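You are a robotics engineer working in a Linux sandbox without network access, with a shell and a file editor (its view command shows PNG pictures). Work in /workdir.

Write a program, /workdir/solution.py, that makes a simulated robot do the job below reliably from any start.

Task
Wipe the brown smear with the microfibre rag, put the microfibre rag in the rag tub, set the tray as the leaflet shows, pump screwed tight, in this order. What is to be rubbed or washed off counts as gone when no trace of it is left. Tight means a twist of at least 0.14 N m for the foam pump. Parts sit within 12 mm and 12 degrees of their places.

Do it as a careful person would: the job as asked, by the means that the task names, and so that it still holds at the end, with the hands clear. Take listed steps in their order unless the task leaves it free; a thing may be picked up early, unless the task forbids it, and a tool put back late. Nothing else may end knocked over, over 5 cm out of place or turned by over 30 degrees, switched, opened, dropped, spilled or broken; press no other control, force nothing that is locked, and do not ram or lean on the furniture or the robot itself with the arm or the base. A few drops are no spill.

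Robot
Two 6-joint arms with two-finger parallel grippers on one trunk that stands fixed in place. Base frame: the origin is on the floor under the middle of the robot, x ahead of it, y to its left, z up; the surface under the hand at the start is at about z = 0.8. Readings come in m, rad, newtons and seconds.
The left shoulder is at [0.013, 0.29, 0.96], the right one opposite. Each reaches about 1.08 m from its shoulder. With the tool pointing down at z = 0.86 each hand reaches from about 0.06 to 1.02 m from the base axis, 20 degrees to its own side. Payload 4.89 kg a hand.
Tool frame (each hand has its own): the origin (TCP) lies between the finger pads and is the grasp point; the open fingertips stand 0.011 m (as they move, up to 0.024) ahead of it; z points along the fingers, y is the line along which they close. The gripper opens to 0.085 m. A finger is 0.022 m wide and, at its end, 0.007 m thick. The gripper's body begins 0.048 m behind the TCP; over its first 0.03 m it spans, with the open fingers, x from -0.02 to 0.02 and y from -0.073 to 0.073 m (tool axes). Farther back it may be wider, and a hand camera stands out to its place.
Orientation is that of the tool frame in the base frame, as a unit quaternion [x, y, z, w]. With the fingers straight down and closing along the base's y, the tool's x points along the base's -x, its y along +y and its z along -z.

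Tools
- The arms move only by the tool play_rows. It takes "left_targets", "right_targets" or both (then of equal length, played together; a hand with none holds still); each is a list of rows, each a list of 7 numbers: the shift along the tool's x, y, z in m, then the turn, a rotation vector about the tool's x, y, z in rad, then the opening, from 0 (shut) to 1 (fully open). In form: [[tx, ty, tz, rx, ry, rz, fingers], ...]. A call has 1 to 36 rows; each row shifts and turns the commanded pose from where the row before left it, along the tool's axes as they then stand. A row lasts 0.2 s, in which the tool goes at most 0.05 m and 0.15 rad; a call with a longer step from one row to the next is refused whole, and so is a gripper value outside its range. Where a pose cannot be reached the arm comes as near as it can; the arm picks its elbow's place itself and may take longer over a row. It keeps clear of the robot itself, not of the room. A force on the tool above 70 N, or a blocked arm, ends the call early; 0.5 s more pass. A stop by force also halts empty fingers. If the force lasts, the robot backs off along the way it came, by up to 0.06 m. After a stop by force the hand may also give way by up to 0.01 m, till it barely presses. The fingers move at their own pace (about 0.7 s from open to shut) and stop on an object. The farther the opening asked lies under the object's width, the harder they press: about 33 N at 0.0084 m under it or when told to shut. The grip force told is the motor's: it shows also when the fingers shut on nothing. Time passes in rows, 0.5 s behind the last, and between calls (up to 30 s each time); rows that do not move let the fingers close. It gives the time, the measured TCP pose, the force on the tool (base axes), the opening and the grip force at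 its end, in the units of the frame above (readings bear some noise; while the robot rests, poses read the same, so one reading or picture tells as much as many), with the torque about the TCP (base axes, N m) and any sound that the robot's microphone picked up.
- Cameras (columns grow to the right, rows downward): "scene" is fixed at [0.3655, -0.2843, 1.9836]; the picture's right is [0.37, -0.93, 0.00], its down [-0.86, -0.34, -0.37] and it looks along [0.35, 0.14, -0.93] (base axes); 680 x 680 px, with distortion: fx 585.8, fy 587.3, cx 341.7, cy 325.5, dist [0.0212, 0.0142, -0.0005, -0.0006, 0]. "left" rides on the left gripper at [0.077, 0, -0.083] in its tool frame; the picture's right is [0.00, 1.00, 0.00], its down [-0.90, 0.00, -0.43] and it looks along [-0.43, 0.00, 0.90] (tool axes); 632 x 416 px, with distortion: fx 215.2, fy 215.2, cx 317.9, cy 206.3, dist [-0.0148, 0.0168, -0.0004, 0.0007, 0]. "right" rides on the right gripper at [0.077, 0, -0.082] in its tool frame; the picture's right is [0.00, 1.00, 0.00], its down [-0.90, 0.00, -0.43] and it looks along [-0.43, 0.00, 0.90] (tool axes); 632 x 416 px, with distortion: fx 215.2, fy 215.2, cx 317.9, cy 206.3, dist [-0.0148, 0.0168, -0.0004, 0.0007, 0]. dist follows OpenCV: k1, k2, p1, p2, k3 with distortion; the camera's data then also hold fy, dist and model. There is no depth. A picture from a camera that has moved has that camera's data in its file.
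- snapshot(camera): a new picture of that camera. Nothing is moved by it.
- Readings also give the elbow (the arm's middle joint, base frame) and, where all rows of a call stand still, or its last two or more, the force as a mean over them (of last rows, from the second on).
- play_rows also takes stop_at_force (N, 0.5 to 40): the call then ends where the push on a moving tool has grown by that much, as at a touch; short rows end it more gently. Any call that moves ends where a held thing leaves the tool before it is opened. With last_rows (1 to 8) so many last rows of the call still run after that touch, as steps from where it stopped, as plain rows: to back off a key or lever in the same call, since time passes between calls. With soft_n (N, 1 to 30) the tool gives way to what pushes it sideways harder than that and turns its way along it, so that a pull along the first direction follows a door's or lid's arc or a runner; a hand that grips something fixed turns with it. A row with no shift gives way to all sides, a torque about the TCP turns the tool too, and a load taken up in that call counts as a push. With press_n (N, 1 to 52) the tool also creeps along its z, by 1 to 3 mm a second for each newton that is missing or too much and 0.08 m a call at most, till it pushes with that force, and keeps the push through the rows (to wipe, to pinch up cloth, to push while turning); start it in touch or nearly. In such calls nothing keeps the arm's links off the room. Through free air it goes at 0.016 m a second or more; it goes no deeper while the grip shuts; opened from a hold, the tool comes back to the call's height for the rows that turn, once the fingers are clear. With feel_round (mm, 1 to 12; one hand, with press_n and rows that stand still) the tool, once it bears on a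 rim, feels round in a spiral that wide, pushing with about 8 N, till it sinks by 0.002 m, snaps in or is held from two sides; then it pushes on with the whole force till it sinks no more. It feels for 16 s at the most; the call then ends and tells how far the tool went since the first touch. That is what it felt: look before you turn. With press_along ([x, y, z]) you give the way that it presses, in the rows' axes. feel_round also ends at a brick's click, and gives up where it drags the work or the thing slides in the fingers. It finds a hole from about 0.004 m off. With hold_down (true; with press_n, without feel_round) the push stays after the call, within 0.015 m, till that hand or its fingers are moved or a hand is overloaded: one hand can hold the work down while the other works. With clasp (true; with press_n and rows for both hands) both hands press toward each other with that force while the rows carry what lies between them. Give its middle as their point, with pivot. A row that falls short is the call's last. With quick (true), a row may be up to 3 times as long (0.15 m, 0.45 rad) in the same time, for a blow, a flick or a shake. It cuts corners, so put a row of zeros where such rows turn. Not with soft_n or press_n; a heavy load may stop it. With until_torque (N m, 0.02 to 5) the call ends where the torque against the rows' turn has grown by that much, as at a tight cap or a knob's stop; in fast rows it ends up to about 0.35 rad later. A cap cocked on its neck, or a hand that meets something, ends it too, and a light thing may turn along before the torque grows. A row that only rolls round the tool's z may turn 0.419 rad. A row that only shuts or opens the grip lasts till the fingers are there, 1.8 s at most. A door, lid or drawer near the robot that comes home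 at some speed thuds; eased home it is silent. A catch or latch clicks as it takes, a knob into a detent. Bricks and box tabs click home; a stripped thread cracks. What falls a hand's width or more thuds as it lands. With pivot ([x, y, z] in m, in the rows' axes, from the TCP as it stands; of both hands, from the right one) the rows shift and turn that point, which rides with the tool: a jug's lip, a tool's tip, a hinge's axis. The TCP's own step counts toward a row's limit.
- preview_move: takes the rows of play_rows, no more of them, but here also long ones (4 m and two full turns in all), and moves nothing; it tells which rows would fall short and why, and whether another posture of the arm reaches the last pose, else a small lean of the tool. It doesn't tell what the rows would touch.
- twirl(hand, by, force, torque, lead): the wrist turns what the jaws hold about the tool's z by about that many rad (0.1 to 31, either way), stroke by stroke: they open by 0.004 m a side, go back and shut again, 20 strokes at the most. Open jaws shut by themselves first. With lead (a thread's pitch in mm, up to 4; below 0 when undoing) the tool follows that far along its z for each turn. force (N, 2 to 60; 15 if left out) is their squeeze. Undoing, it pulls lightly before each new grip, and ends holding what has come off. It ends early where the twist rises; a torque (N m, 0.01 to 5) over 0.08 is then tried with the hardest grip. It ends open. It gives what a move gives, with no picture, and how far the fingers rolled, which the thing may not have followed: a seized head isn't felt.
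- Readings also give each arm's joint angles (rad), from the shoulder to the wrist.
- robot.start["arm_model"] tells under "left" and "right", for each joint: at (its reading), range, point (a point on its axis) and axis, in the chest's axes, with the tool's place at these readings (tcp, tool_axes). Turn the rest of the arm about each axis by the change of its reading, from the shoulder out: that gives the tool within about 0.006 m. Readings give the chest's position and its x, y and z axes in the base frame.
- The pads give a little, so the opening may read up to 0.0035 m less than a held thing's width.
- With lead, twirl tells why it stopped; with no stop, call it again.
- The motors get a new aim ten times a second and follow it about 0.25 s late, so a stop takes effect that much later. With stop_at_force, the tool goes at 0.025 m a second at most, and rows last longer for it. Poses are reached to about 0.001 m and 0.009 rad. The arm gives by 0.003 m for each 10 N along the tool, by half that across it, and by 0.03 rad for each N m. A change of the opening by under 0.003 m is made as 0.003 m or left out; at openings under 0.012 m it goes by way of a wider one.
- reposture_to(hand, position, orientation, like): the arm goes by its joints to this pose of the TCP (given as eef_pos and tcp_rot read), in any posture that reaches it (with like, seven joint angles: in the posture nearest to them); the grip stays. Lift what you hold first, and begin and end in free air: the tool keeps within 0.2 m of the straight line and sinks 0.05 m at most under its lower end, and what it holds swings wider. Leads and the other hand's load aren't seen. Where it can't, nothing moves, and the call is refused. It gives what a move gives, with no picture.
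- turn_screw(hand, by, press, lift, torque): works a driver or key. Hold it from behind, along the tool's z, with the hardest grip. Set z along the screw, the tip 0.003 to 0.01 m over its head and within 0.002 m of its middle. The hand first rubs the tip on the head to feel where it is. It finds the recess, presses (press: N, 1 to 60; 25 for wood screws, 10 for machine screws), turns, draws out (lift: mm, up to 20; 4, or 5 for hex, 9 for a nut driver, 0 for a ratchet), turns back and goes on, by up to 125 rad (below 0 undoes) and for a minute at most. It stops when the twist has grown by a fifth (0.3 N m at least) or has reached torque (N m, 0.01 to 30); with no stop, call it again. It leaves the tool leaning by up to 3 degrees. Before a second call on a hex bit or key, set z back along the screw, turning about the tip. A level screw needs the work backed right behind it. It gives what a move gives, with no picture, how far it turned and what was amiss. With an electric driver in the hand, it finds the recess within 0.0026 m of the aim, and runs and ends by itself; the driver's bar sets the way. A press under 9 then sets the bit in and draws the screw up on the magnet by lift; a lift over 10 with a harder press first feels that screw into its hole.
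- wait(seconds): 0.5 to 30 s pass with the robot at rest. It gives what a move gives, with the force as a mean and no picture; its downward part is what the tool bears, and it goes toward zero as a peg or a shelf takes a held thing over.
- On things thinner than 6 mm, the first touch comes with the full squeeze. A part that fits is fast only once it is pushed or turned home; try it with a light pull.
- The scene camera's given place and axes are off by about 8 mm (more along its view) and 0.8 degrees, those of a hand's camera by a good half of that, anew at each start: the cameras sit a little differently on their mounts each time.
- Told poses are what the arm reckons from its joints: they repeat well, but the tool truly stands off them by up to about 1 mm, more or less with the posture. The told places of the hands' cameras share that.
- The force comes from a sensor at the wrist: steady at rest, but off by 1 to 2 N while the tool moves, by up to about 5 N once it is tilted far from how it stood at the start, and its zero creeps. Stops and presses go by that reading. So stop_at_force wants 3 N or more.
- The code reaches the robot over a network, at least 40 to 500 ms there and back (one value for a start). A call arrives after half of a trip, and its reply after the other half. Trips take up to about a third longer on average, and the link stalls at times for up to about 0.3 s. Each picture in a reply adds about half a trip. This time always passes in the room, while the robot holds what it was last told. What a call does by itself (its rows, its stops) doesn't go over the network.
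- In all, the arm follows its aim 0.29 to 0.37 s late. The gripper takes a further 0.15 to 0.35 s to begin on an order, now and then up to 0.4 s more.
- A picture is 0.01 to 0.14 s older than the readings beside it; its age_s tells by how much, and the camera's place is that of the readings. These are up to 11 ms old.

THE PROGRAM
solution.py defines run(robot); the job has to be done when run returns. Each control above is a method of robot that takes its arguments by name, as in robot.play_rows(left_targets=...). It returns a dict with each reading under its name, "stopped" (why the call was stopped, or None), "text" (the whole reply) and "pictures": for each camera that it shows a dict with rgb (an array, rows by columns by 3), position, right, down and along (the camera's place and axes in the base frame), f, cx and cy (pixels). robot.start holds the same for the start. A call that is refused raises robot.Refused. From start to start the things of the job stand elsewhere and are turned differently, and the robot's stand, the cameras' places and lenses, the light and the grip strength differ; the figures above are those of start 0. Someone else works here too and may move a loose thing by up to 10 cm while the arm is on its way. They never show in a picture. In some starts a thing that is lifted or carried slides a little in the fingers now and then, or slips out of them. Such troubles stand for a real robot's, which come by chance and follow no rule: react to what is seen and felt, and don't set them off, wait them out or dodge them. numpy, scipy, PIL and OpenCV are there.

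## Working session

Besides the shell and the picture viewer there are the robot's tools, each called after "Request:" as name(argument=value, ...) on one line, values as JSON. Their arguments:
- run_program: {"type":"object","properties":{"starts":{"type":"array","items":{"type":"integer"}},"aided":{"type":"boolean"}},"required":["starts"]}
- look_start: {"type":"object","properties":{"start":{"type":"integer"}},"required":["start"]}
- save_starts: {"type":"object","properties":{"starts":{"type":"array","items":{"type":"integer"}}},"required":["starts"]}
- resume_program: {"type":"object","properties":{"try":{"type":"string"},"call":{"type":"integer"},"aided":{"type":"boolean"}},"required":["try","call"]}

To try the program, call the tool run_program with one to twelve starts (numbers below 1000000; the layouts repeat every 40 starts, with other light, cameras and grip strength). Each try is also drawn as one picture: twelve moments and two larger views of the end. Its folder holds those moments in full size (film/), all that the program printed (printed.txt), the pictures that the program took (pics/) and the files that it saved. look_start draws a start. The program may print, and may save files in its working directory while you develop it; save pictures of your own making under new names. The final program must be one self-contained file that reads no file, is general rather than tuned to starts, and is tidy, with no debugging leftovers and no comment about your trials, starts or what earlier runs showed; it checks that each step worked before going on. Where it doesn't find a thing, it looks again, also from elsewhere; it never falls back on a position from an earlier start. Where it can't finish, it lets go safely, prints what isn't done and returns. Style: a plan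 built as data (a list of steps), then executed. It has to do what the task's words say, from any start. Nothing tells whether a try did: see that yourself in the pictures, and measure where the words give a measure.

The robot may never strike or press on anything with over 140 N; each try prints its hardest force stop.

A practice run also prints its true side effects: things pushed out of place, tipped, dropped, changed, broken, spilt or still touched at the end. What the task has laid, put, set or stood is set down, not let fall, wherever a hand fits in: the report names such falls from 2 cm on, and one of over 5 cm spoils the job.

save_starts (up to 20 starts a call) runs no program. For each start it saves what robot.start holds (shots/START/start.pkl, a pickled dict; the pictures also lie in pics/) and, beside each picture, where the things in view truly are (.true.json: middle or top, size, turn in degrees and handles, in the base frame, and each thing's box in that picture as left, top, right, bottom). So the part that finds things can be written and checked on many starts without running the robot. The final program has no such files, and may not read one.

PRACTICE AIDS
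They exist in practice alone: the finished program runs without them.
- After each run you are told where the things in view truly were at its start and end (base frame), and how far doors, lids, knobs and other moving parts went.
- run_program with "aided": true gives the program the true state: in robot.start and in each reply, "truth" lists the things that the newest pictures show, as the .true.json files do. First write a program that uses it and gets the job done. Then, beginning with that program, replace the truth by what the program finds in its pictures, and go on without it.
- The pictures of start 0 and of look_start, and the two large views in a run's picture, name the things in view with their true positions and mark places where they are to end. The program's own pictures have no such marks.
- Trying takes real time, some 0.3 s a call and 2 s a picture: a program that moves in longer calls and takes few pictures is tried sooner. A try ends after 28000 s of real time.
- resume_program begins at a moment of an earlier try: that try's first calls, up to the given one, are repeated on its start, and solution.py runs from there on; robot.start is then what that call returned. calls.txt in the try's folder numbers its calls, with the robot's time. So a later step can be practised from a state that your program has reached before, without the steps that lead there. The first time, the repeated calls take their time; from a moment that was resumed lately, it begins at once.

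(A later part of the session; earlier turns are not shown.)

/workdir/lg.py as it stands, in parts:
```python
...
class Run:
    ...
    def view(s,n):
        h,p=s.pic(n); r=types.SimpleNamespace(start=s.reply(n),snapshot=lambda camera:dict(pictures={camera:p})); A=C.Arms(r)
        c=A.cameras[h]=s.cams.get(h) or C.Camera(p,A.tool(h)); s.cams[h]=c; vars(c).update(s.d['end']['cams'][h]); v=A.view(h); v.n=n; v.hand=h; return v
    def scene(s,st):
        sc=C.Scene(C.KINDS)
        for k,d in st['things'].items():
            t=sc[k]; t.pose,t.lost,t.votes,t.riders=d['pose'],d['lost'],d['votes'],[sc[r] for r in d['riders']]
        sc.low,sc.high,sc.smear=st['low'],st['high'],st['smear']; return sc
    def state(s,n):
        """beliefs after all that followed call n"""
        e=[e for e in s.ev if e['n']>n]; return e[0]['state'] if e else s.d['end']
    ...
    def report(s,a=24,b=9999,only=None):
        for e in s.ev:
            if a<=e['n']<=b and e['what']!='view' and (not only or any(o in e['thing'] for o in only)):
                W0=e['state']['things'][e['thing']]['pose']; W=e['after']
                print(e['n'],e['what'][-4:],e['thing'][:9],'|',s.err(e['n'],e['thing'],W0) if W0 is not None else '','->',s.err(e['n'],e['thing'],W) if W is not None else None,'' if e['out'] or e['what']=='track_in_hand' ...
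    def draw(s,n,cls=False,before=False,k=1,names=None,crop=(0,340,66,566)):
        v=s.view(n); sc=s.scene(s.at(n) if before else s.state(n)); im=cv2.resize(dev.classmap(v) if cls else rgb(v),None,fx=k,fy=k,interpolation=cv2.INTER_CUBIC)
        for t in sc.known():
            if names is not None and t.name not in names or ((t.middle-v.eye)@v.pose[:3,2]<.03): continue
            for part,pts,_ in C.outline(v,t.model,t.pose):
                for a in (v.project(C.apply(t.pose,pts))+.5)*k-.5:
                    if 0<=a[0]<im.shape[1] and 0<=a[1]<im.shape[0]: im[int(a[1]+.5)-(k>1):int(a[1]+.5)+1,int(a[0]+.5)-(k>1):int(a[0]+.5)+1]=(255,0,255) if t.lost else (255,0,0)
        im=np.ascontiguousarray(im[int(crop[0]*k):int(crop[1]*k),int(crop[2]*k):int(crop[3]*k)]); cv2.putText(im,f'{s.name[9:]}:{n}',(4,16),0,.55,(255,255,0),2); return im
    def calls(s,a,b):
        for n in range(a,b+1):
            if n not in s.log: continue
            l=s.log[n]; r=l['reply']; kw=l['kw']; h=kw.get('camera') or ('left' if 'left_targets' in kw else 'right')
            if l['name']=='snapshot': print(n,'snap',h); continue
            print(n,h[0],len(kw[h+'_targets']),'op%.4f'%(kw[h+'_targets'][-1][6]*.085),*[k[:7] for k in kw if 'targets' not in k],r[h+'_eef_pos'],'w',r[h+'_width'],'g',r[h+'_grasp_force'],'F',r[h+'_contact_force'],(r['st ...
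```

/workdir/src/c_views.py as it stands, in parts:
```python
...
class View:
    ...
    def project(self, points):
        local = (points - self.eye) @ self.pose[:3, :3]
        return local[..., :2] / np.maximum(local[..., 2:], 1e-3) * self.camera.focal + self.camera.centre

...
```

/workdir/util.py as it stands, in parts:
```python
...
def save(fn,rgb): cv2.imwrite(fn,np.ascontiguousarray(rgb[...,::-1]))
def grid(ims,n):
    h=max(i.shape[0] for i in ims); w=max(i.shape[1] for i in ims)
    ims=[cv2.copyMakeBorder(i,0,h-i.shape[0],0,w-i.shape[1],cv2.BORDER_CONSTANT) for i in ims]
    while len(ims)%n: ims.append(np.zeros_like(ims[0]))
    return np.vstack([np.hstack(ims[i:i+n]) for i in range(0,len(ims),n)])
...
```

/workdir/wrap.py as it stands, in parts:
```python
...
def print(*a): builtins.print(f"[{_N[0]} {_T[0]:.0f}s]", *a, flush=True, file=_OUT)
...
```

```bash
cd /workdir; cat lg.py; cat mk.py; cat o.sh; cat ed.py; ls tries 2>/dev/null | tail -12; ls
```

```text
"""log tools: R=Run('015_start0'); R.view(n); R.scene(state); R.report(); R.show([...])"""
import dev,pickle,sys,glob,os,cv2,numpy as np,types
from util import grid,save
C=dev.core()
def rgb(v): return np.clip(v.colour**.7*170,0,255).astype(np.uint8)
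class Run:
    def __init__(s,name):
        s.name=name; s.d=pickle.load(open(f'/workdir/runs/{name}/log.pkl','rb')); s.log={l['n']:l for l in s.d['log']}; s.ev=s.d['ev']; s.cams={}
    def reply(s,n):
        o={}
        for k in sorted(s.log):
            if k<=n: o.update(s.log[k]['reply'])
        return o
    def pic(s,n):
        l=s.log[n]; h=l['kw']['camera']; ns=[k for k in sorted(s.log) if s.log[k]['name']=='snapshot']
        if n<min(e['n'] for e in s.ev): return Run(s.d['resume'][0]).pic(n)
        f=sorted(glob.glob(f'/workdir/runs/{s.name}/pics/*.png'),key=lambda f:int(os.path.basename(f).split('_')[0]))[ns.index(n)-len(ns)]; assert h in f
        return h,dict(l['cam'][h],rgb=cv2.imread(f)[...,::-1].copy())
    def view(s,n):
        h,p=s.pic(n); r=types.SimpleNamespace(start=s.reply(n),snapshot=lambda camera:dict(pictures={camera:p})); A=C.Arms(r)
        c=A.cameras[h]=s.cams.get(h) or C.Camera(p,A.tool(h)); s.cams[h]=c; vars(c).update(s.d['end']['cams'][h]); v=A.view(h); v.n=n; v.hand=h; return v
    def scene(s,st):
        sc=C.Scene(C.KINDS)
        for k,d in st['things'].items():
            t=sc[k]; t.pose,t.lost,t.votes,t.riders=d['pose'],d['lost'],d['votes'],[sc[r] for r in d['riders']]
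        sc.low,sc.high,sc.smear=st['low'],st['high'],st['smear']; return sc
    def state(s,n):
        """beliefs after all that followed call n"""
        e=[e for e in s.ev if e['n']>n]; return e[0]['state'] if e else s.d['end']
    def at(s,n): return [e for e in s.ev if e['n']==n and e['what']=='view'][0]['state']
    def truth(s,n,kind,near):
        ts=[dev.true_pose(C,t) for t in s.reply(n).get('truth') or [] if dev.KIND.get(t['name'])==kind]
        m=C.MODELS[kind]; return min(ts,key=lambda T:C.norm(m.middle(T)-m.middle(near))) if ts else None
    def err(s,n,name,W):
        k=C.KINDS[name]; m=C.MODELS[k]; T=s.truth(n,k,W)
        if T is None: return '?'
        d=(m.middle(W)-m.middle(T))*1000; return f"{d[0]:.1f},{d[1]:.1f},{d[2]:.1f} {np.degrees(m.error(W,T)[1]):.0f}d"+(f" lean{np.degrees(C.lean(W)):.0f}/{np.degrees(C.lean(T)):.0f}" if max(C.lean(W),C.lean(T))>.02 else '')
    def report(s,a=24,b=9999,only=None):
        for e in s.ev:
            if a<=e['n']<=b and e['what']!='view' and (not only or any(o in e['thing'] for o in only)):
                W0=e['state']['things'][e['thing']]['pose']; W=e['after']
                print(e['n'],e['what'][-4:],e['thing'][:9],'|',s.err(e['n'],e['thing'],W0) if W0 is not None else '','->',s.err(e['n'],e['thing'],W) if W is not None else None,'' if e['out'] or e['what']=='track_in_hand' else 'LOST')
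    def draw(s,n,cls=False,before=False,k=1,names=None,crop=(0,340,66,566)):
        v=s.view(n); sc=s.scene(s.at(n) if before else s.state(n)); im=cv2.resize(dev.classmap(v) if cls else rgb(v),None,fx=k,fy=k,interpolation=cv2.INTER_CUBIC)
        for t in sc.known():
            if names is not None and t.name not in names or ((t.middle-v.eye)@v.pose[:3,2]<.03): continue
            for part,pts,_ in C.outline(v,t.model,t.pose):
                for a in (v.project(C.apply(t.pose,pts))+.5)*k-.5:
                    if 0<=a[0]<im.shape[1] and 0<=a[1]<im.shape[0]: im[int(a[1]+.5)-(k>1):int(a[1]+.5)+1,int(a[0]+.5)-(k>1):int(a[0]+.5)+1]=(255,0,255) if t.lost else (255,0,0)
        im=np.ascontiguousarray(im[int(crop[0]*k):int(crop[1]*k),int(crop[2]*k):int(crop[3]*k)]); cv2.putText(im,f'{s.name[9:]}:{n}',(4,16),0,.55,(255,255,0),2); return im
    def calls(s,a,b):
        for n in range(a,b+1):
            if n not in s.log: continue
            l=s.log[n]; r=l['reply']; kw=l['kw']; h=kw.get('camera') or ('left' if 'left_targets' in kw else 'right')
            if l['name']=='snapshot': print(n,'snap',h); continue
            print(n,h[0],len(kw[h+'_targets']),'op%.4f'%(kw[h+'_targets'][-1][6]*.085),*[k[:7] for k in kw if 'targets' not in k],r[h+'_eef_pos'],'w',r[h+'_width'],'g',r[h+'_grasp_force'],'F',r[h+'_contact_force'],(r['stopped'] or '')[:70])
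"""python mk.py final | python mk.py dev [LAST=n] [RESUME=('014_start0',3)] [STOP_ON_FAIL=0] [EXTRA=@file]"""
import sys,dev
src=dev.source()
if sys.argv[1]=='dev':
    o=dict(LAST='None',RESUME='None',STOP_ON_FAIL='1',EXTRA='None'); o.update(a.split('=',1) for a in sys.argv[2:])
    if o['EXTRA'].startswith('@'): o['EXTRA']=repr(open(o['EXTRA'][1:]).read())
    src+='\n'+''.join(f'{k} = {v}\n' for k,v in o.items())+open('/workdir/wrap.py').read()
open('/workdir/solution.py','w').write(src); compile(src,'solution.py','exec'); print(len(src.splitlines()),'lines')
#!/bin/bash
# compact view of out.txt: o.sh run starts...
r=$1; shift
for s in "$@"; do echo "== $s"; grep -v "done: " runs/${r}_start$s/out.txt | sed -e 's/ miniature//g; s/setback //; s/the //g; s/ cost / c/; s/ w 0[.0-9]* tilt / t/; s/ roll / r/; s/ to \(tray\|None\|block\|dish\|bottle\|left glass\|right glass\)$/>\1/' | awk '{k=$0; sub(/^\[[^]]*\] /,"",k); if(k==p){n++} else {if(n)printf " x%d",n+1; n=0; printf "%s%s",(NR>1?"; ":""),$0}; p=k} END{print ""}' | sed -e 's/ [0-9]*s\]/]/g' | cut -c1-${W:-2500}; done
import glob
def rep(old,new,cnt=1):
    hits=[(f,open(f).read()) for f in sorted(glob.glob('/workdir/src/*.py'))]; hits=[(f,t) for f,t in hits if old in t]
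    assert len(hits)==1 and hits[0][1].count(old)==cnt,(len(hits),[t.count(old) for f,t in hits],old[:70])
    open(hits[0][0],'w').write(hits[0][1].replace(old,new))
def fn(name,new,cls=True):
    """replace the whole def (method if cls) by new text"""
    import re
    ind='    ' if cls else ''
    hits=[(f,open(f).read()) for f in sorted(glob.glob('/workdir/src/*.py'))]; hits=[(f,t) for f,t in hits if f'\n{ind}def {name}(' in t]
    assert len(hits)==1 and hits[0][1].count(f'\n{ind}def {name}(')==1,(name,len(hits)); f,t=hits[0]
    a=t.index(f'\n{ind}def {name}(')+1; m=re.search(r'\n+(?= {0,%d}\S)'%len(ind),t[a:]); b=a+m.start() if m else len(t.rstrip('\n'))
    open(f,'w').write(t[:a]+new.strip('\n')+t[b:] if new.strip() else t[:a].rstrip('\n')+t[b:])
__pycache__
base.py
beliefs.pkl
cal.pkl
cal2.pkl
col.pkl
crop.py
d1.pkl
d2.pkl
dev.py
dev2.py
ed.py
fixed.pkl
kin.py
lg.py
m0.txt
m1.txt
mk.py
mock.py
mont.py
o.sh
pics
rt.py
runs
shape.py
shots
show.py
slide.py
solution.py
src
src_old
start0
t1.py
t10.py
t11.py
t12.py
t13.py
t14.py
t15.py
t16.py
t2.py
t3.py
t4.py
t5.py
t6.py
t7.py
t8.py
t9.py
truth.py
util.py
v
wrap.py
x1.py
```

```bash
cd /workdir; cat wrap.py; cat mock.py; cat util.py; W=4000 ./o.sh 022 32; nproc
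```

```text
# ================================================================== DEV WRAPPER
import copy, builtins, pickle, time, traceback
_LOG, _EV, _N, _T = [], [], [0], [0.0]
_OUT = open('out.txt', 'w')
def print(*a): builtins.print(f"[{_N[0]} {_T[0]:.0f}s]", *a, flush=True, file=_OUT)
class _Spy:
    def __init__(s, robot): s._r = robot; s.start = robot.start; s.Refused = robot.Refused
    def __getattr__(s, name):
        f = getattr(s._r, name)
        def g(**kw):
            if _N[0] > 620: raise RuntimeError('too many calls')
            o = f(**kw); _N[0] += 1; _T[0] = o.get('time', _T[0])
            _LOG.append(dict(n=_N[0], name=name, kw=kw, reply={k: v for k, v in o.items() if k != 'pictures'},
                             cam={h: {k: v for k, v in c.items() if k != 'rgb'} for h, c in (o.get('pictures') or {}).items()}))
            if o.get('stopped') and not ({'stop_at_force', 'until_torque'} & set(kw)): print('STOPPED', o['stopped'])
            return o
        return g
def _state(job):
    sc = job.scene
    return dict(n=_N[0], things={k: dict(pose=t.pose, lost=t.lost, riders=[r.name for r in t.riders], votes=t.votes) for k, t in sc.things.items()},
                low=sc.low.copy(), high=sc.high.copy(), smear=sc.smear, opening=dict(job.arms.opening),
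                cams={h: dict(mount=c.mount, told_mount=c.told_mount, counter_colour=c.counter_colour) for h, c in job.arms.cameras.items()},
                job={k: (v.name if isinstance(v, Thing) else copy.deepcopy(v)) for k, v in vars(job).items() if k not in ('arms', 'scene', 'planner')})
def _restore(job, st):
    sc = job.scene
    for k, d in st['things'].items():
        t = sc[k]; t.pose, t.lost, t.votes, t.riders = d['pose'], d['lost'], d['votes'], [sc[r] for r in d['riders']]
    sc.low, sc.high, sc.smear = st['low'], st['high'], st['smear']; job.arms.opening = dict(st['opening'])
    for k, v in st['job'].items(): setattr(job, k, sc[v] if k == 'held' and v else v)
def _spy_method(cls, name):
    f = getattr(cls, name)
    def g(self, thing, *a, **k):
        before = _state(_JOB[0]); out = f(self, thing, *a, **k)
        _EV.append(dict(what=name, n=_N[0], thing=thing.name, state=before, after=thing.pose, out=out, votes=thing.votes)); return out
    setattr(cls, name, g)
_JOB = []
for _m in ('track', 'track_in_hand', 'locate'): _spy_method(Scene, _m)
_view = Arms.view
def _view2(self, hand):
    v = _view(self, hand); _EV.append(dict(what='view', n=_N[0], hand=hand, state=_state(_JOB[0]))); return v
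Arms.view = _view2
_take = Worker.take
def _take2(self, thing, tr):
    t = thing.pose @ tr.grasp
    print(f"take {thing.name} {tr.hand} cost {tr.cost:.2f} w {tr.width} tilt {np.degrees(lean(t @ DOWN)):.0f} roll {Posture(tr.hand, t).roll:.1f} to {tr.goal.support}"); return _take(self, thing, tr)
Worker.take = _take2
def run(robot):
    spy = _Spy(robot)
    if RESUME:
        old = pickle.load(open(f'/workdir/runs/{RESUME[0]}/log.pkl', 'rb')); spy.start = {}
        for l in old['log']:
            if l['n'] <= dict(old['steps'])[RESUME[1]]['n']: spy.start.update(l['reply'])
    else: _LOG.append(dict(n=0, name='start', kw={}, reply={k: v for k, v in robot.start.items() if k != 'pictures'}, cam={}))
    job = Job(spy); _JOB.append(job); steps = []; first = 0; t0 = time.time(); c0 = time.process_time()
    if RESUME:
        old = pickle.load(open(f'/workdir/runs/{RESUME[0]}/log.pkl', 'rb')); first = RESUME[1]; st = dict(old['steps'])[first]
        _restore(job, st); _N[0] = st['n']
        for h in HANDS:
            l = [l for l in old['log'] if h in l['cam']][0]; r = [k for k in old['log'] if k['n'] == l['n'] - 1][0]['reply']
            c = job.arms.cameras[h] = Camera(dict(l['cam'][h], rgb=np.zeros((416, 632, 3))), pose(r[h + '_eef_pos'], Rotation.from_quat(r[h + '_tcp_rot']).as_rotvec()))
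            vars(c).update(st['cams'][h])
        _LOG.extend(l for l in old['log'] if l['n'] <= st['n']); steps = [s for s in old['steps'] if s[0] < first]
    def dump(): pickle.dump(dict(log=_LOG, ev=_EV, steps=steps, end=_state(job), resume=RESUME), open('log.pkl', 'wb'))
    try:
        bad = []
        for k, step in list(enumerate(PLAN))[first:LAST]:
            steps.append((k, _state(job)))
            if not carry_out(job, step):
                bad.append(step.purpose)
                if STOP_ON_FAIL or k == 0: break
            dump()
        steps.append((k + 1, _state(job)))
        if EXTRA: exec(EXTRA, globals(), dict(job=job, robot=spy))
        print('NOT DONE', bad, 'real', round(time.time() - t0), 'cpu', round(time.process_time() - c0))
    except Exception:
        print(traceback.format_exc()); builtins.print('CRASH', traceback.format_exc().splitlines()[-1])
    try: dump()
    except Exception as e: builtins.print('dump failed', e)
"""kinematic dry run of the plan on true layouts: python mock.py 'range(40)' [v]"""
import dev,truth,pickle,sys,time,numpy as np,builtins,traceback
C=dev.core(); FIX=pickle.load(open('fixed.pkl','rb')); V=len(sys.argv)>2
BEL=pickle.load(open('beliefs.pkl','rb'))
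class Robot:
    class Refused(Exception): pass
    def __init__(s):
        s.T={h:C.PARKED[h].copy() for h in C.HANDS}; s.w={h:.085 for h in C.HANDS}; s.t=0; s.turn=0; s.twisting=False; s.obj={h:0 for h in C.HANDS}; s.start=s.read(); s.minease=1
    def read(s,stopped=None):
        o=dict(stopped=stopped,time=s.t)
        for h in C.HANDS: o.update({h+'_eef_pos':s.T[h][:3,3],h+'_tcp_rot':C.Rotation.from_matrix(s.T[h][:3,:3]).as_quat(),h+'_width':s.w[h],h+'_ft_torque':[0,0,.3*(s.turn>9.4 and s.w[h]<.04 and s.twisting)],h+'_grasp_force':9})
        return o
    def play_rows(s,**kw):
        h='left' if 'left_targets' in kw else 'right'; stopped=None; s.t+=.9
        assert 1<=len(kw[h+'_targets'])<=36
        for r in kw[h+'_targets']:
            assert C.norm(r[:3])<=.05 and C.norm(r[3:6])<=.15 and 0<=r[6]<=1,r
            s.T[h]=s.T[h]@C.pose(r[:3],r[3:6]); s.t+=.2; s.w[h]=max(r[6]*.085,s.obj[h] if r[6]*.085<s.obj[h] else 0)
            if r[6]*.085>s.obj[h]+.001 and s.w[h]>0 and s.closed.get(h): s.obj[h]=0; s.closed[h]=False; s.twisting=False
            if r[6]*.085<s.obj[h]: s.closed[h]=True
            s.minease=min(s.minease,C.Posture(h,s.T[h]).ease)
            if 'until_torque' in kw:
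                s.turn+=r[5]; s.twisting=True
                if s.turn>9.4: stopped='torque'; break
        return s.read(stopped)
class FV:
    def __init__(s,tool): s.tool=tool
def view(a,h): a.robot.t+=.5; return FV(a.tool(h))
C.Arms.view=view; C.Scene.review=lambda *a,**k:None; C.Scene.track=lambda s,t,v:True; C.Scene.track_in_hand=lambda *a:True
C.Scene.locate=lambda s,t,v,**k:setattr(t,'lost',False) or True; C.Scene.agreement=lambda *a:(1,1); C.Scene.traces=lambda s,v:np.zeros((0,2)); C.Worker.read_label=lambda s,t:None
close=C.Worker.close_on
def close_on(s,h,t,tool,w,q): s.arms.robot.obj[h]=w; return close(s,h,t,tool,w,q)
C.Worker.close_on=close_on
take=C.Worker.take; NOTE=[]
def take2(s,t,tr):
    T=t.pose@tr.grasp; tl=np.degrees(C.lean(T@C.DOWN))
    if V or tr.cost>2.5 or (tr.goal.support is None and not len(s.scene.smear)): NOTE.append(f"{t.name[:9]}:{tr.hand[0]} c{tr.cost:.1f} t{tl:.0f}{'' if tr.goal.support else ' aside'}")
    take(s,t,tr)
    d=(s.arms.tool(tr.hand)-T)[:2,3]
    if t.kind=='bottle': NOTE.append(f'bottle@{tr.goal.places[0,0,3]:.2f}')
    if t.kind=='pump' and (tr.cost>2.5 or abs(d).max()>.01): NOTE.append(f'pump w{tr.width} c{tr.cost:.1f} t{tl:.0f} out{d.round(2)}')
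C.Worker.take=take2
drag=C.Worker.drag
def drag2(s,t,w): NOTE.append(f'drag {t.name} {w[:2].round(2)}'); return drag(s,t,w)
C.Worker.drag=drag2
sf=C.Arms.set_fingers
def sf2(a,h,w,rows=1,**o):
    if w==0: a.robot.obj[h]=.007
    return sf(a,h,w,rows,**o)
C.Arms.set_fingers=sf2
C.print=lambda *a:NOTE.append(' '.join(map(str,a))) if not a[0].startswith(('done','the pump is tight')) else None
def make(s):
    r=Robot(); r.closed={}; j=C.Job(r); sc=j.scene; tt=dev.true_things(C,s); T=truth.things(s); sm=np.array(T['brown smear'][0]['centre'][:2])
    for t in sc.things.values():
        m=[i for i,(k,W) in enumerate(tt) if k==t.kind]
        if m: t.move_to(tt.pop(m[0])[1])
    for t in sc.things.values():
        if t.pose is not None and t.kind!='pump': t.pose=t.model.grounded(t.pose,.8)
    sc['leaflet'].move_to(FIX[s]['leaflet'] if s in FIX else C.shift(*(sm+[.265,-.29]),.8)); sc['stand'].move_to(FIX[s]['stand'] if s in FIX else C.shift(*(sm+[.192,-.522]),.8))
    sc.low,sc.high=sm+[-.34,-.985],sm+[.503,.413]
    if s in BEL:
        for k in ('pump','stand','leaflet'): sc[k].move_to(BEL[s]['poses'][k])
    G=C.GRID.reshape(-1,2); full=G[np.max((G-sm)@(E:=C.ConvexHull(C.SMEAR_OUTLINE).equations)[:,:2].T+E[:,2],1)<0]
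    def patch(views,paints,level,but,near=None):
        if 'smear' in paints: return full[sc.gaps(C.raised(full,.802)[:,None],0.)[:,3:].min(-1)>0]
        W=sc['tub'].pose if getattr(j,'stowed',0) else sc['tray'].pose
        return G[(np.abs(C.apply(C.inverse(W),C.raised(G,.8))[:,:2])<[.09,.05]).all(1)]
    sc.patch_of=patch; sc.smear=full; sc.locate_smear=lambda v:1; j.rag=patch(0,['rag'],0,0)
    ot=j.over_tub
    def ot2(): j.stowed=1; return ot()
    j.over_tub=ot2
    return j
if __name__=='__main__':
  for s in eval(sys.argv[1]):
    NOTE.clear(); j=make(s); c0=time.process_time(); C.TRIES=1
    try:
        for st in C.PLAN[1:]:
            if not C.carry_out(j,st): break
    except Exception: NOTE.append(traceback.format_exc()[-600:])
    print(s,f'{j.arms.robot.t:.0f}s cpu {time.process_time()-c0:.0f} ease {j.arms.robot.minease:.1f}','; '.join(NOTE),flush=True)
import numpy as np, cv2, pickle
def load(s): return pickle.load(open(f'/workdir/shots/{s}/start.pkl','rb'))
def project(cam,P):
    P=np.asarray(P,float); d=P-np.asarray(cam['position'])
    z=d@np.asarray(cam['along']); x=d@np.asarray(cam['right'])/z; y=d@np.asarray(cam['down'])/z
    k1,k2,p1,p2,k3=cam.get('dist',[0]*5); r2=x*x+y*y
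    g=1+k1*r2+k2*r2*r2+k3*r2**3
    xd=x*g+2*p1*x*y+p2*(r2+2*x*x); yd=y*g+p1*(r2+2*y*y)+2*p2*x*y
    return np.stack([cam['f']*xd+cam['cx'],cam.get('fy',cam['f'])*yd+cam['cy']],-1)
def ortho(cam,x0,x1,y0,y1,z,res):
    xs=np.arange(x1,x0,-res); ys=np.arange(y1,y0,-res)
    X,Y=np.meshgrid(xs,ys,indexing='ij')
    uv=project(cam,np.stack([X,Y,np.full_like(X,z)],-1)).astype(np.float32)
    return cv2.remap(cam['rgb'],uv[...,0],uv[...,1],cv2.INTER_CUBIC)
def save(fn,rgb): cv2.imwrite(fn,np.ascontiguousarray(rgb[...,::-1]))
def grid(ims,n):
    h=max(i.shape[0] for i in ims); w=max(i.shape[1] for i in ims)
    ims=[cv2.copyMakeBorder(i,0,h-i.shape[0],0,w-i.shape[1],cv2.BORDER_CONSTANT) for i in ims]
    while len(ims)%n: ims.append(np.zeros_like(ims[0]))
    return np.vstack([np.hstack(ims[i:i+n]) for i in range(0,len(ims),n)])
def ld(fn): return pickle.load(open(fn,'rb'))
def ray(cam,uv):
    K=np.array([[cam['f'],0,cam['cx']],[0,cam.get('fy',cam['f']),cam['cy']],[0,0,1.]])
    n=cv2.undistortPoints(np.array(uv,float).reshape(-1,1,2),K,np.array(cam['dist'],float)).reshape(-1,2)
    d=n[:,:1]*cam['right']+n[:,1:]*cam['down']+cam['along']
    return (d/np.linalg.norm(d,axis=1,keepdims=True)).squeeze()
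def onz(cam,uv,z):
    d=ray(cam,uv); return cam['position']+d*((z-cam['position'][2])/d[...,2])[...,None]
def tri(obs):
    A=np.zeros((3,3)); b=np.zeros(3)
    for c,uv in obs:
        d=ray(c,uv); M=np.eye(3)-np.outer(d,d); A+=M; b+=M@c['position']
    return np.linalg.solve(A,b)
def bright(im):
    return np.clip(im*(230/np.percentile(im,99)),0,255).astype(np.uint8)
== 32
[27] take left glass left c0.15 t0 r-0.2>None; [41] take right cover left c0.20 t0 r0.3>None; [86] take bottle right c0.29 t0 r-0.2>tray; [106] take pump right c3.26 t35 r0.7>bottle; [166] pump is tight after 9.5 rad, under a twist of 0.35 N m; [172] take bottle right c2.82 t40 r-1.4>tray; [187] take dish right c0.82 t10 r0.1>tray; [201] take soap right c2.12 t10 r-0.0>None; [206] stand is 0.112 m from where it was; [215] take soap right c0.99 t10 r0.5>dish; [230] take right glass left c0.70 t10 r0.1>tray; [236] (put right glass in its place): left hand did not get where it should (None); [246] take right glass left c0.52 t10 r0.1>tray; [260] take left glass left c0.13 t0 r0.4>tray; [274] take right cover left c0.85 t20 r2.2>right glass; [290] take left cover left c1.02 t20 r2.7>left glass; [295] (put left cover in its place): left cover was not gripped: fingers stand 0.0540 m apart; [296] left cover is 0.058 m from where it was; [296] (put left cover in its place): no free way for left hand x2; [299] take left cover left c1.76 t30 r-2.8>left glass; [316] take block right c0.24 t0 r-0.1>tray; [325] block has caught 0.017 m above its place x2; [334] block has caught 0.016 m above its place; [335] (put block in its place): block will not go down into its place; [344] take block right c0.03 t0 r-1.3>tray; [353] block has caught 0.016 m above its place x3; [362] (put block in its place): block will not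 go down into its place; [371] take block right c0.03 t0 r-1.3>tray; [387] right glass is 0.055 m from where it was; [387] take orange right c0.13 t0 r-2.7>block; [403] take blue right c0.92 t20 r2.6>block; [419] take pink right c0.14 t0 r-2.1>block; [469] right cover is 0.022 m from where it was; [479] right glass is 0.029 m from where it was; [481] right cover is 0.020 m from where it was; [483] (check tray): right glass is nowhere to be seen; [485] right cover is 0.125 m from where it was; [489] stand is 0.096 m from where it was; [501] stand is 0.018 m from where it was; [514] right glass is 0.024 m from where it was; [516] stand is 0.052 m from where it was; [528] (check tray): right glass is nowhere to be seen; [532] stand is 0.021 m from where it was; [537] right cover is 0.097 m from where it was; [585] stand is 0.036 m from where it was; [585] (check tray): right glass is nowhere to be seen; [603] right cover is 0.090 m from where it was; [621] Traceback (most recent call last):;   File "solution.py", line 2219, in run;     if not carry_out(job, step):;            ~~~~~~~~~^^^^^^^^^^^;   File "solution.py", line 2130, in carry_out;     step.action(job, *step.arguments);     ~~~~~~~~~~~^^^^^^^^^^^^^^^^^^^^^^;   File "solution.py", line 2088, in check_tray;     self.seat(name);     ~~~~~~~~~^^^^^^;   File "solution.py", line 1973, in seat;     self.bring(thing, goal);     ~~~~~~~~~~^^^^^^^^^^^^^;   File "solution.py", line 1659, in bring;     self.find(needed);     ~~~~~~~~~^^^^^^^^;   File "solution.py", line 1545, in find;     views = [self.inspect(thing.middle, side, 0.5, 0.22, [thing]) for side in np.radians([180, 300, 60])];              ~~~~~~~~~~~~^^^^^^^^^^^^^^^^^^^^^^^^^^^^^^^^^^^^^^^^;   File "solution.py", line 1538, in inspect;     return self.look(hand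);            ~~~~~~~~~^^^^^^;   File "solution.py", line 1527, in look;     view = self.arms.view(hand);   File "solution.py", line 2191, in _view2;     v = _view(self, hand); _EV.append(dict(what='view', n=_N[0], hand=hand, state=_state(_JOB[0]))); return v;   File "solution.py", line 856, in view;     self.readings.update(self.robot.snapshot(camera=hand));                          ~~~~~~~~~~~~~~~~~~~^^^^^^^^^^^^^;   File "solution.py", line 2162, in g;     if _N[0] > 620: raise RuntimeError('too many calls');                     ^^^^^^^^^^^^^^^^^^^^^^^^^^^^^^^^^^^^; RuntimeError: too many calls; 
2
```

```bash
cd /workdir; export OMP_NUM_THREADS=1; cat > t17.py <<'E'
from lg import *
R=Run('022_start32'); R.calls(196,216); R.report(196,216)
ns=[n for n in range(196,218) if R.log[n]['name']=='snapshot']; print(ns)
save('v/a.png',grid([R.draw(n,before=True,crop=(0,416,0,632)) for n in ns[:6]],2))
E
python t17.py
```

```text
196 r 12 op0.0710 stop_at [0.7799, -0.037, 0.824] w 0.0779 g 27.5 F [-1.0, -0.2, 0.3] stopped in row 7 (right hand): the force on the tool changed by as muc
197 r 1 op0.0850 [0.7797, -0.037, 0.8242] w 0.0851 g 0.0 F [-1.1, -0.4, 0.2] 
198 r 4 op0.0850 [0.7626, -0.0382, 0.9069] w 0.0851 g 0.2 F [-1.2, -0.2, -0.2] 
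199 snap right
200 r 14 op0.0636 [0.9772, -0.3519, 0.9215] w 0.0632 g 0.1 F [-1.1, 0.0, 0.3] 
201 snap right
202 r 3 op0.0636 [0.9811, -0.3494, 0.9014] w 0.0632 g 0.0 F [-0.8, -0.4, 0.4] 
203 r 13 op0.0636 stop_at [0.992, -0.3516, 0.8374] w 0.0632 g 0.0 F [-0.8, -0.3, 0.2] 
204 r 1 op0.0306 [0.992, -0.3518, 0.8376] w 0.038 g 27.0 F [-0.9, -0.5, 0.3] 
205 r 3 op0.0306 [0.9925, -0.3517, 0.878] w 0.038 g 27.3 F [-1.1, -0.3, -0.7] 
206 snap right
207 r 17 op0.0306 [0.5335, -0.0483, 0.8628] w 0.038 g 27.8 F [-0.2, -0.6, -0.3] 
208 snap right
209 r 3 op0.0306 [0.5343, -0.0474, 0.8453] w 0.038 g 27.6 F [-0.3, -0.3, -0.3] 
210 r 12 op0.0306 stop_at [0.5345, -0.0476, 0.8382] w 0.038 g 27.8 F [-0.2, -0.3, 0.6] stopped in row 6 (right hand): the force on the tool changed by as muc
211 r 1 op0.0640 [0.5345, -0.0476, 0.8382] w 0.0641 g 0.0 F [-0.2, -0.3, 0.1] 
212 r 4 op0.0640 [0.5345, -0.0642, 0.9217] w 0.0641 g 0.0 F [-0.4, -0.1, -0.7] 
213 snap right
214 r 14 op0.0850 [0.5163, -0.0417, 0.9173] w 0.0848 g 0.0 F [-0.8, -0.7, 0.0] 
215 snap right
216 r 3 op0.0850 [0.5192, -0.0429, 0.8986] w 0.0848 g 0.0 F [-1.2, 0.1, 0.3] 
199 rack dish | 0.6,0.5,-0.0 1d -> 0.2,0.3,-0.0 1d 
201 rack soap | -1.6,-1.0,0.0 2d -> -0.9,-0.1,0.0 0d 
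206 rack stand | ? -> ? 
206 hand soap | -1.1,1.1,-0.1 0d -> 0.3,1.2,-0.4 2d lean2/0 
208 hand soap | -0.6,0.4,-1.4 0d -> -0.6,0.1,-0.3 1d 
213 rack soap | -1.0,1.0,0.0 0d -> -0.7,0.6,0.0 0d 
215 rack soap | -0.7,0.6,0.0 0d -> -1.7,0.4,0.0 0d 
[199, 201, 206, 208, 213, 215]
```

View /workdir/v/a.png

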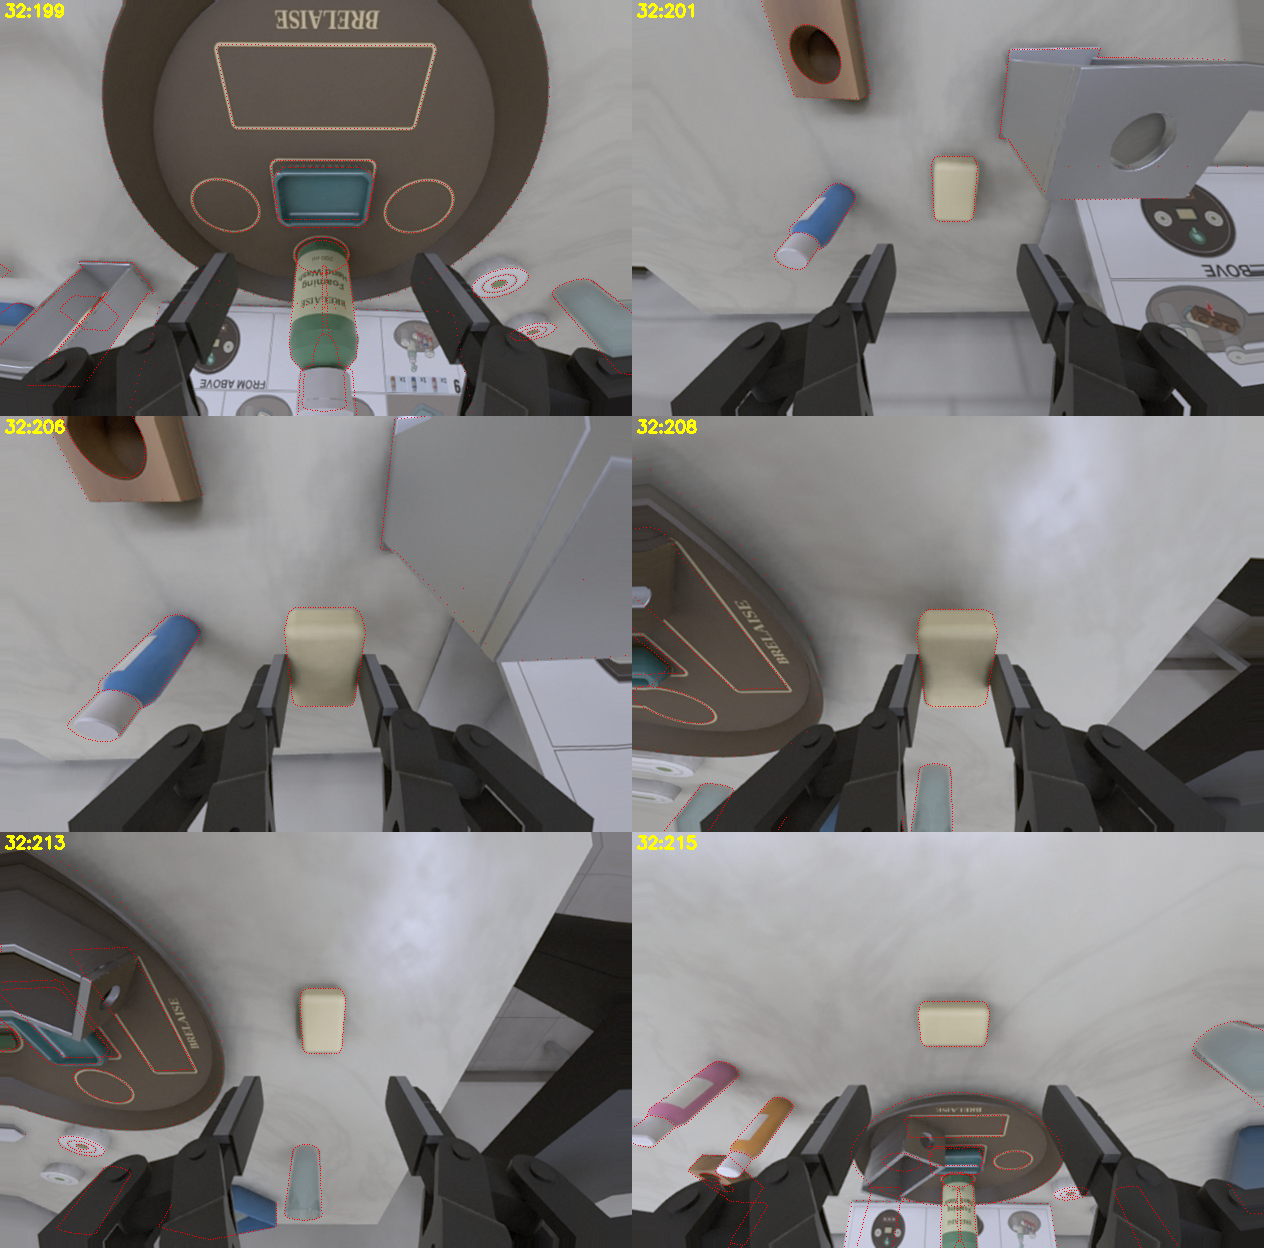

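```bash
cd /workdir; export OMP_NUM_THREADS=1; ./o.sh 022 21 39; cat > t17.py <<'E'
from lg import *
ims=[]
for s in (21,39):
    R=Run(f'022_start{s}')
    ev=[e for e in R.ev if e.get('thing')=='pump' and e['what']=='locate']; n=ev[1]['n'] if len(ev)>1 else ev[0]['n']
    print(s,[e['n'] for e in ev])
    ns=[k for k in range(n-5,n+4) if k in R.log and R.log[k]['name']=='snapshot'][:4]; print(ns)
    for k in ns:
        sc=R.scene(R.state(max(k,n))); v=R.view(k); px=v.project(sc['pump'].middle); x,y=int(np.clip(px[0],110,522)),int(np.clip(px[1],110,306))
        R.state0=R.state; st=R.state(max(k,n)); R.state=lambda n:st
        ims.append(R.draw(k,k=1.6,crop=(y-110,y+110,x-110,x+110))); R.state=R.state0
save('v/a.png',grid(ims,4))
E
python t17.py
```

```text
== 21
[26] take left cover left c0.19 t0 r-0.2>None; [86] take bottle right c0.13 t0 r0.1>tray; [106] take pump right c5.46 t13 r-1.4>bottle; [111] (put pump in bottle): pump was not gripped: fingers stand 0.0286 m apart; [119] take pump right c5.50 t13 r-1.4>bottle; [124] (put pump in bottle): pump was not gripped: fingers stand 0.0289 m apart; [132] take pump right c5.41 t13 r-1.4>bottle; [137] (put pump in bottle): pump was not gripped: fingers stand 0.0286 m apart; [145] take pump right c5.41 t14 r-1.3>bottle; [150] (put pump in bottle): pump was not gripped: fingers stand 0.0286 m apart; [150] NOT DONE ['put pump in bottle'] real 556 cpu 85
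== 39
[26] take right cover left c0.25 t0 r-0.2>None; [40] take left cover left c0.16 t0 r-0.2>None; [85] take bottle right c0.16 t0 r0.9>tray; [94] bottle has caught 0.007 m above its place x3; [103] (stand bottle on tray): bottle will not go down into its place; [112] take bottle right c0.03 t0 r-1.5>tray; [132] take dish right c0.17 t0 r1.5>None; [144] (put pump in bottle): there is no way to grip pump x4; [162] NOT DONE ['put pump in bottle'] real 537 cpu 78
21 [23, 104, 117, 130, 143]
[100, 102, 104, 106]
39 [23, 130, 150, 156, 162]
[126, 128, 130, 132]
```

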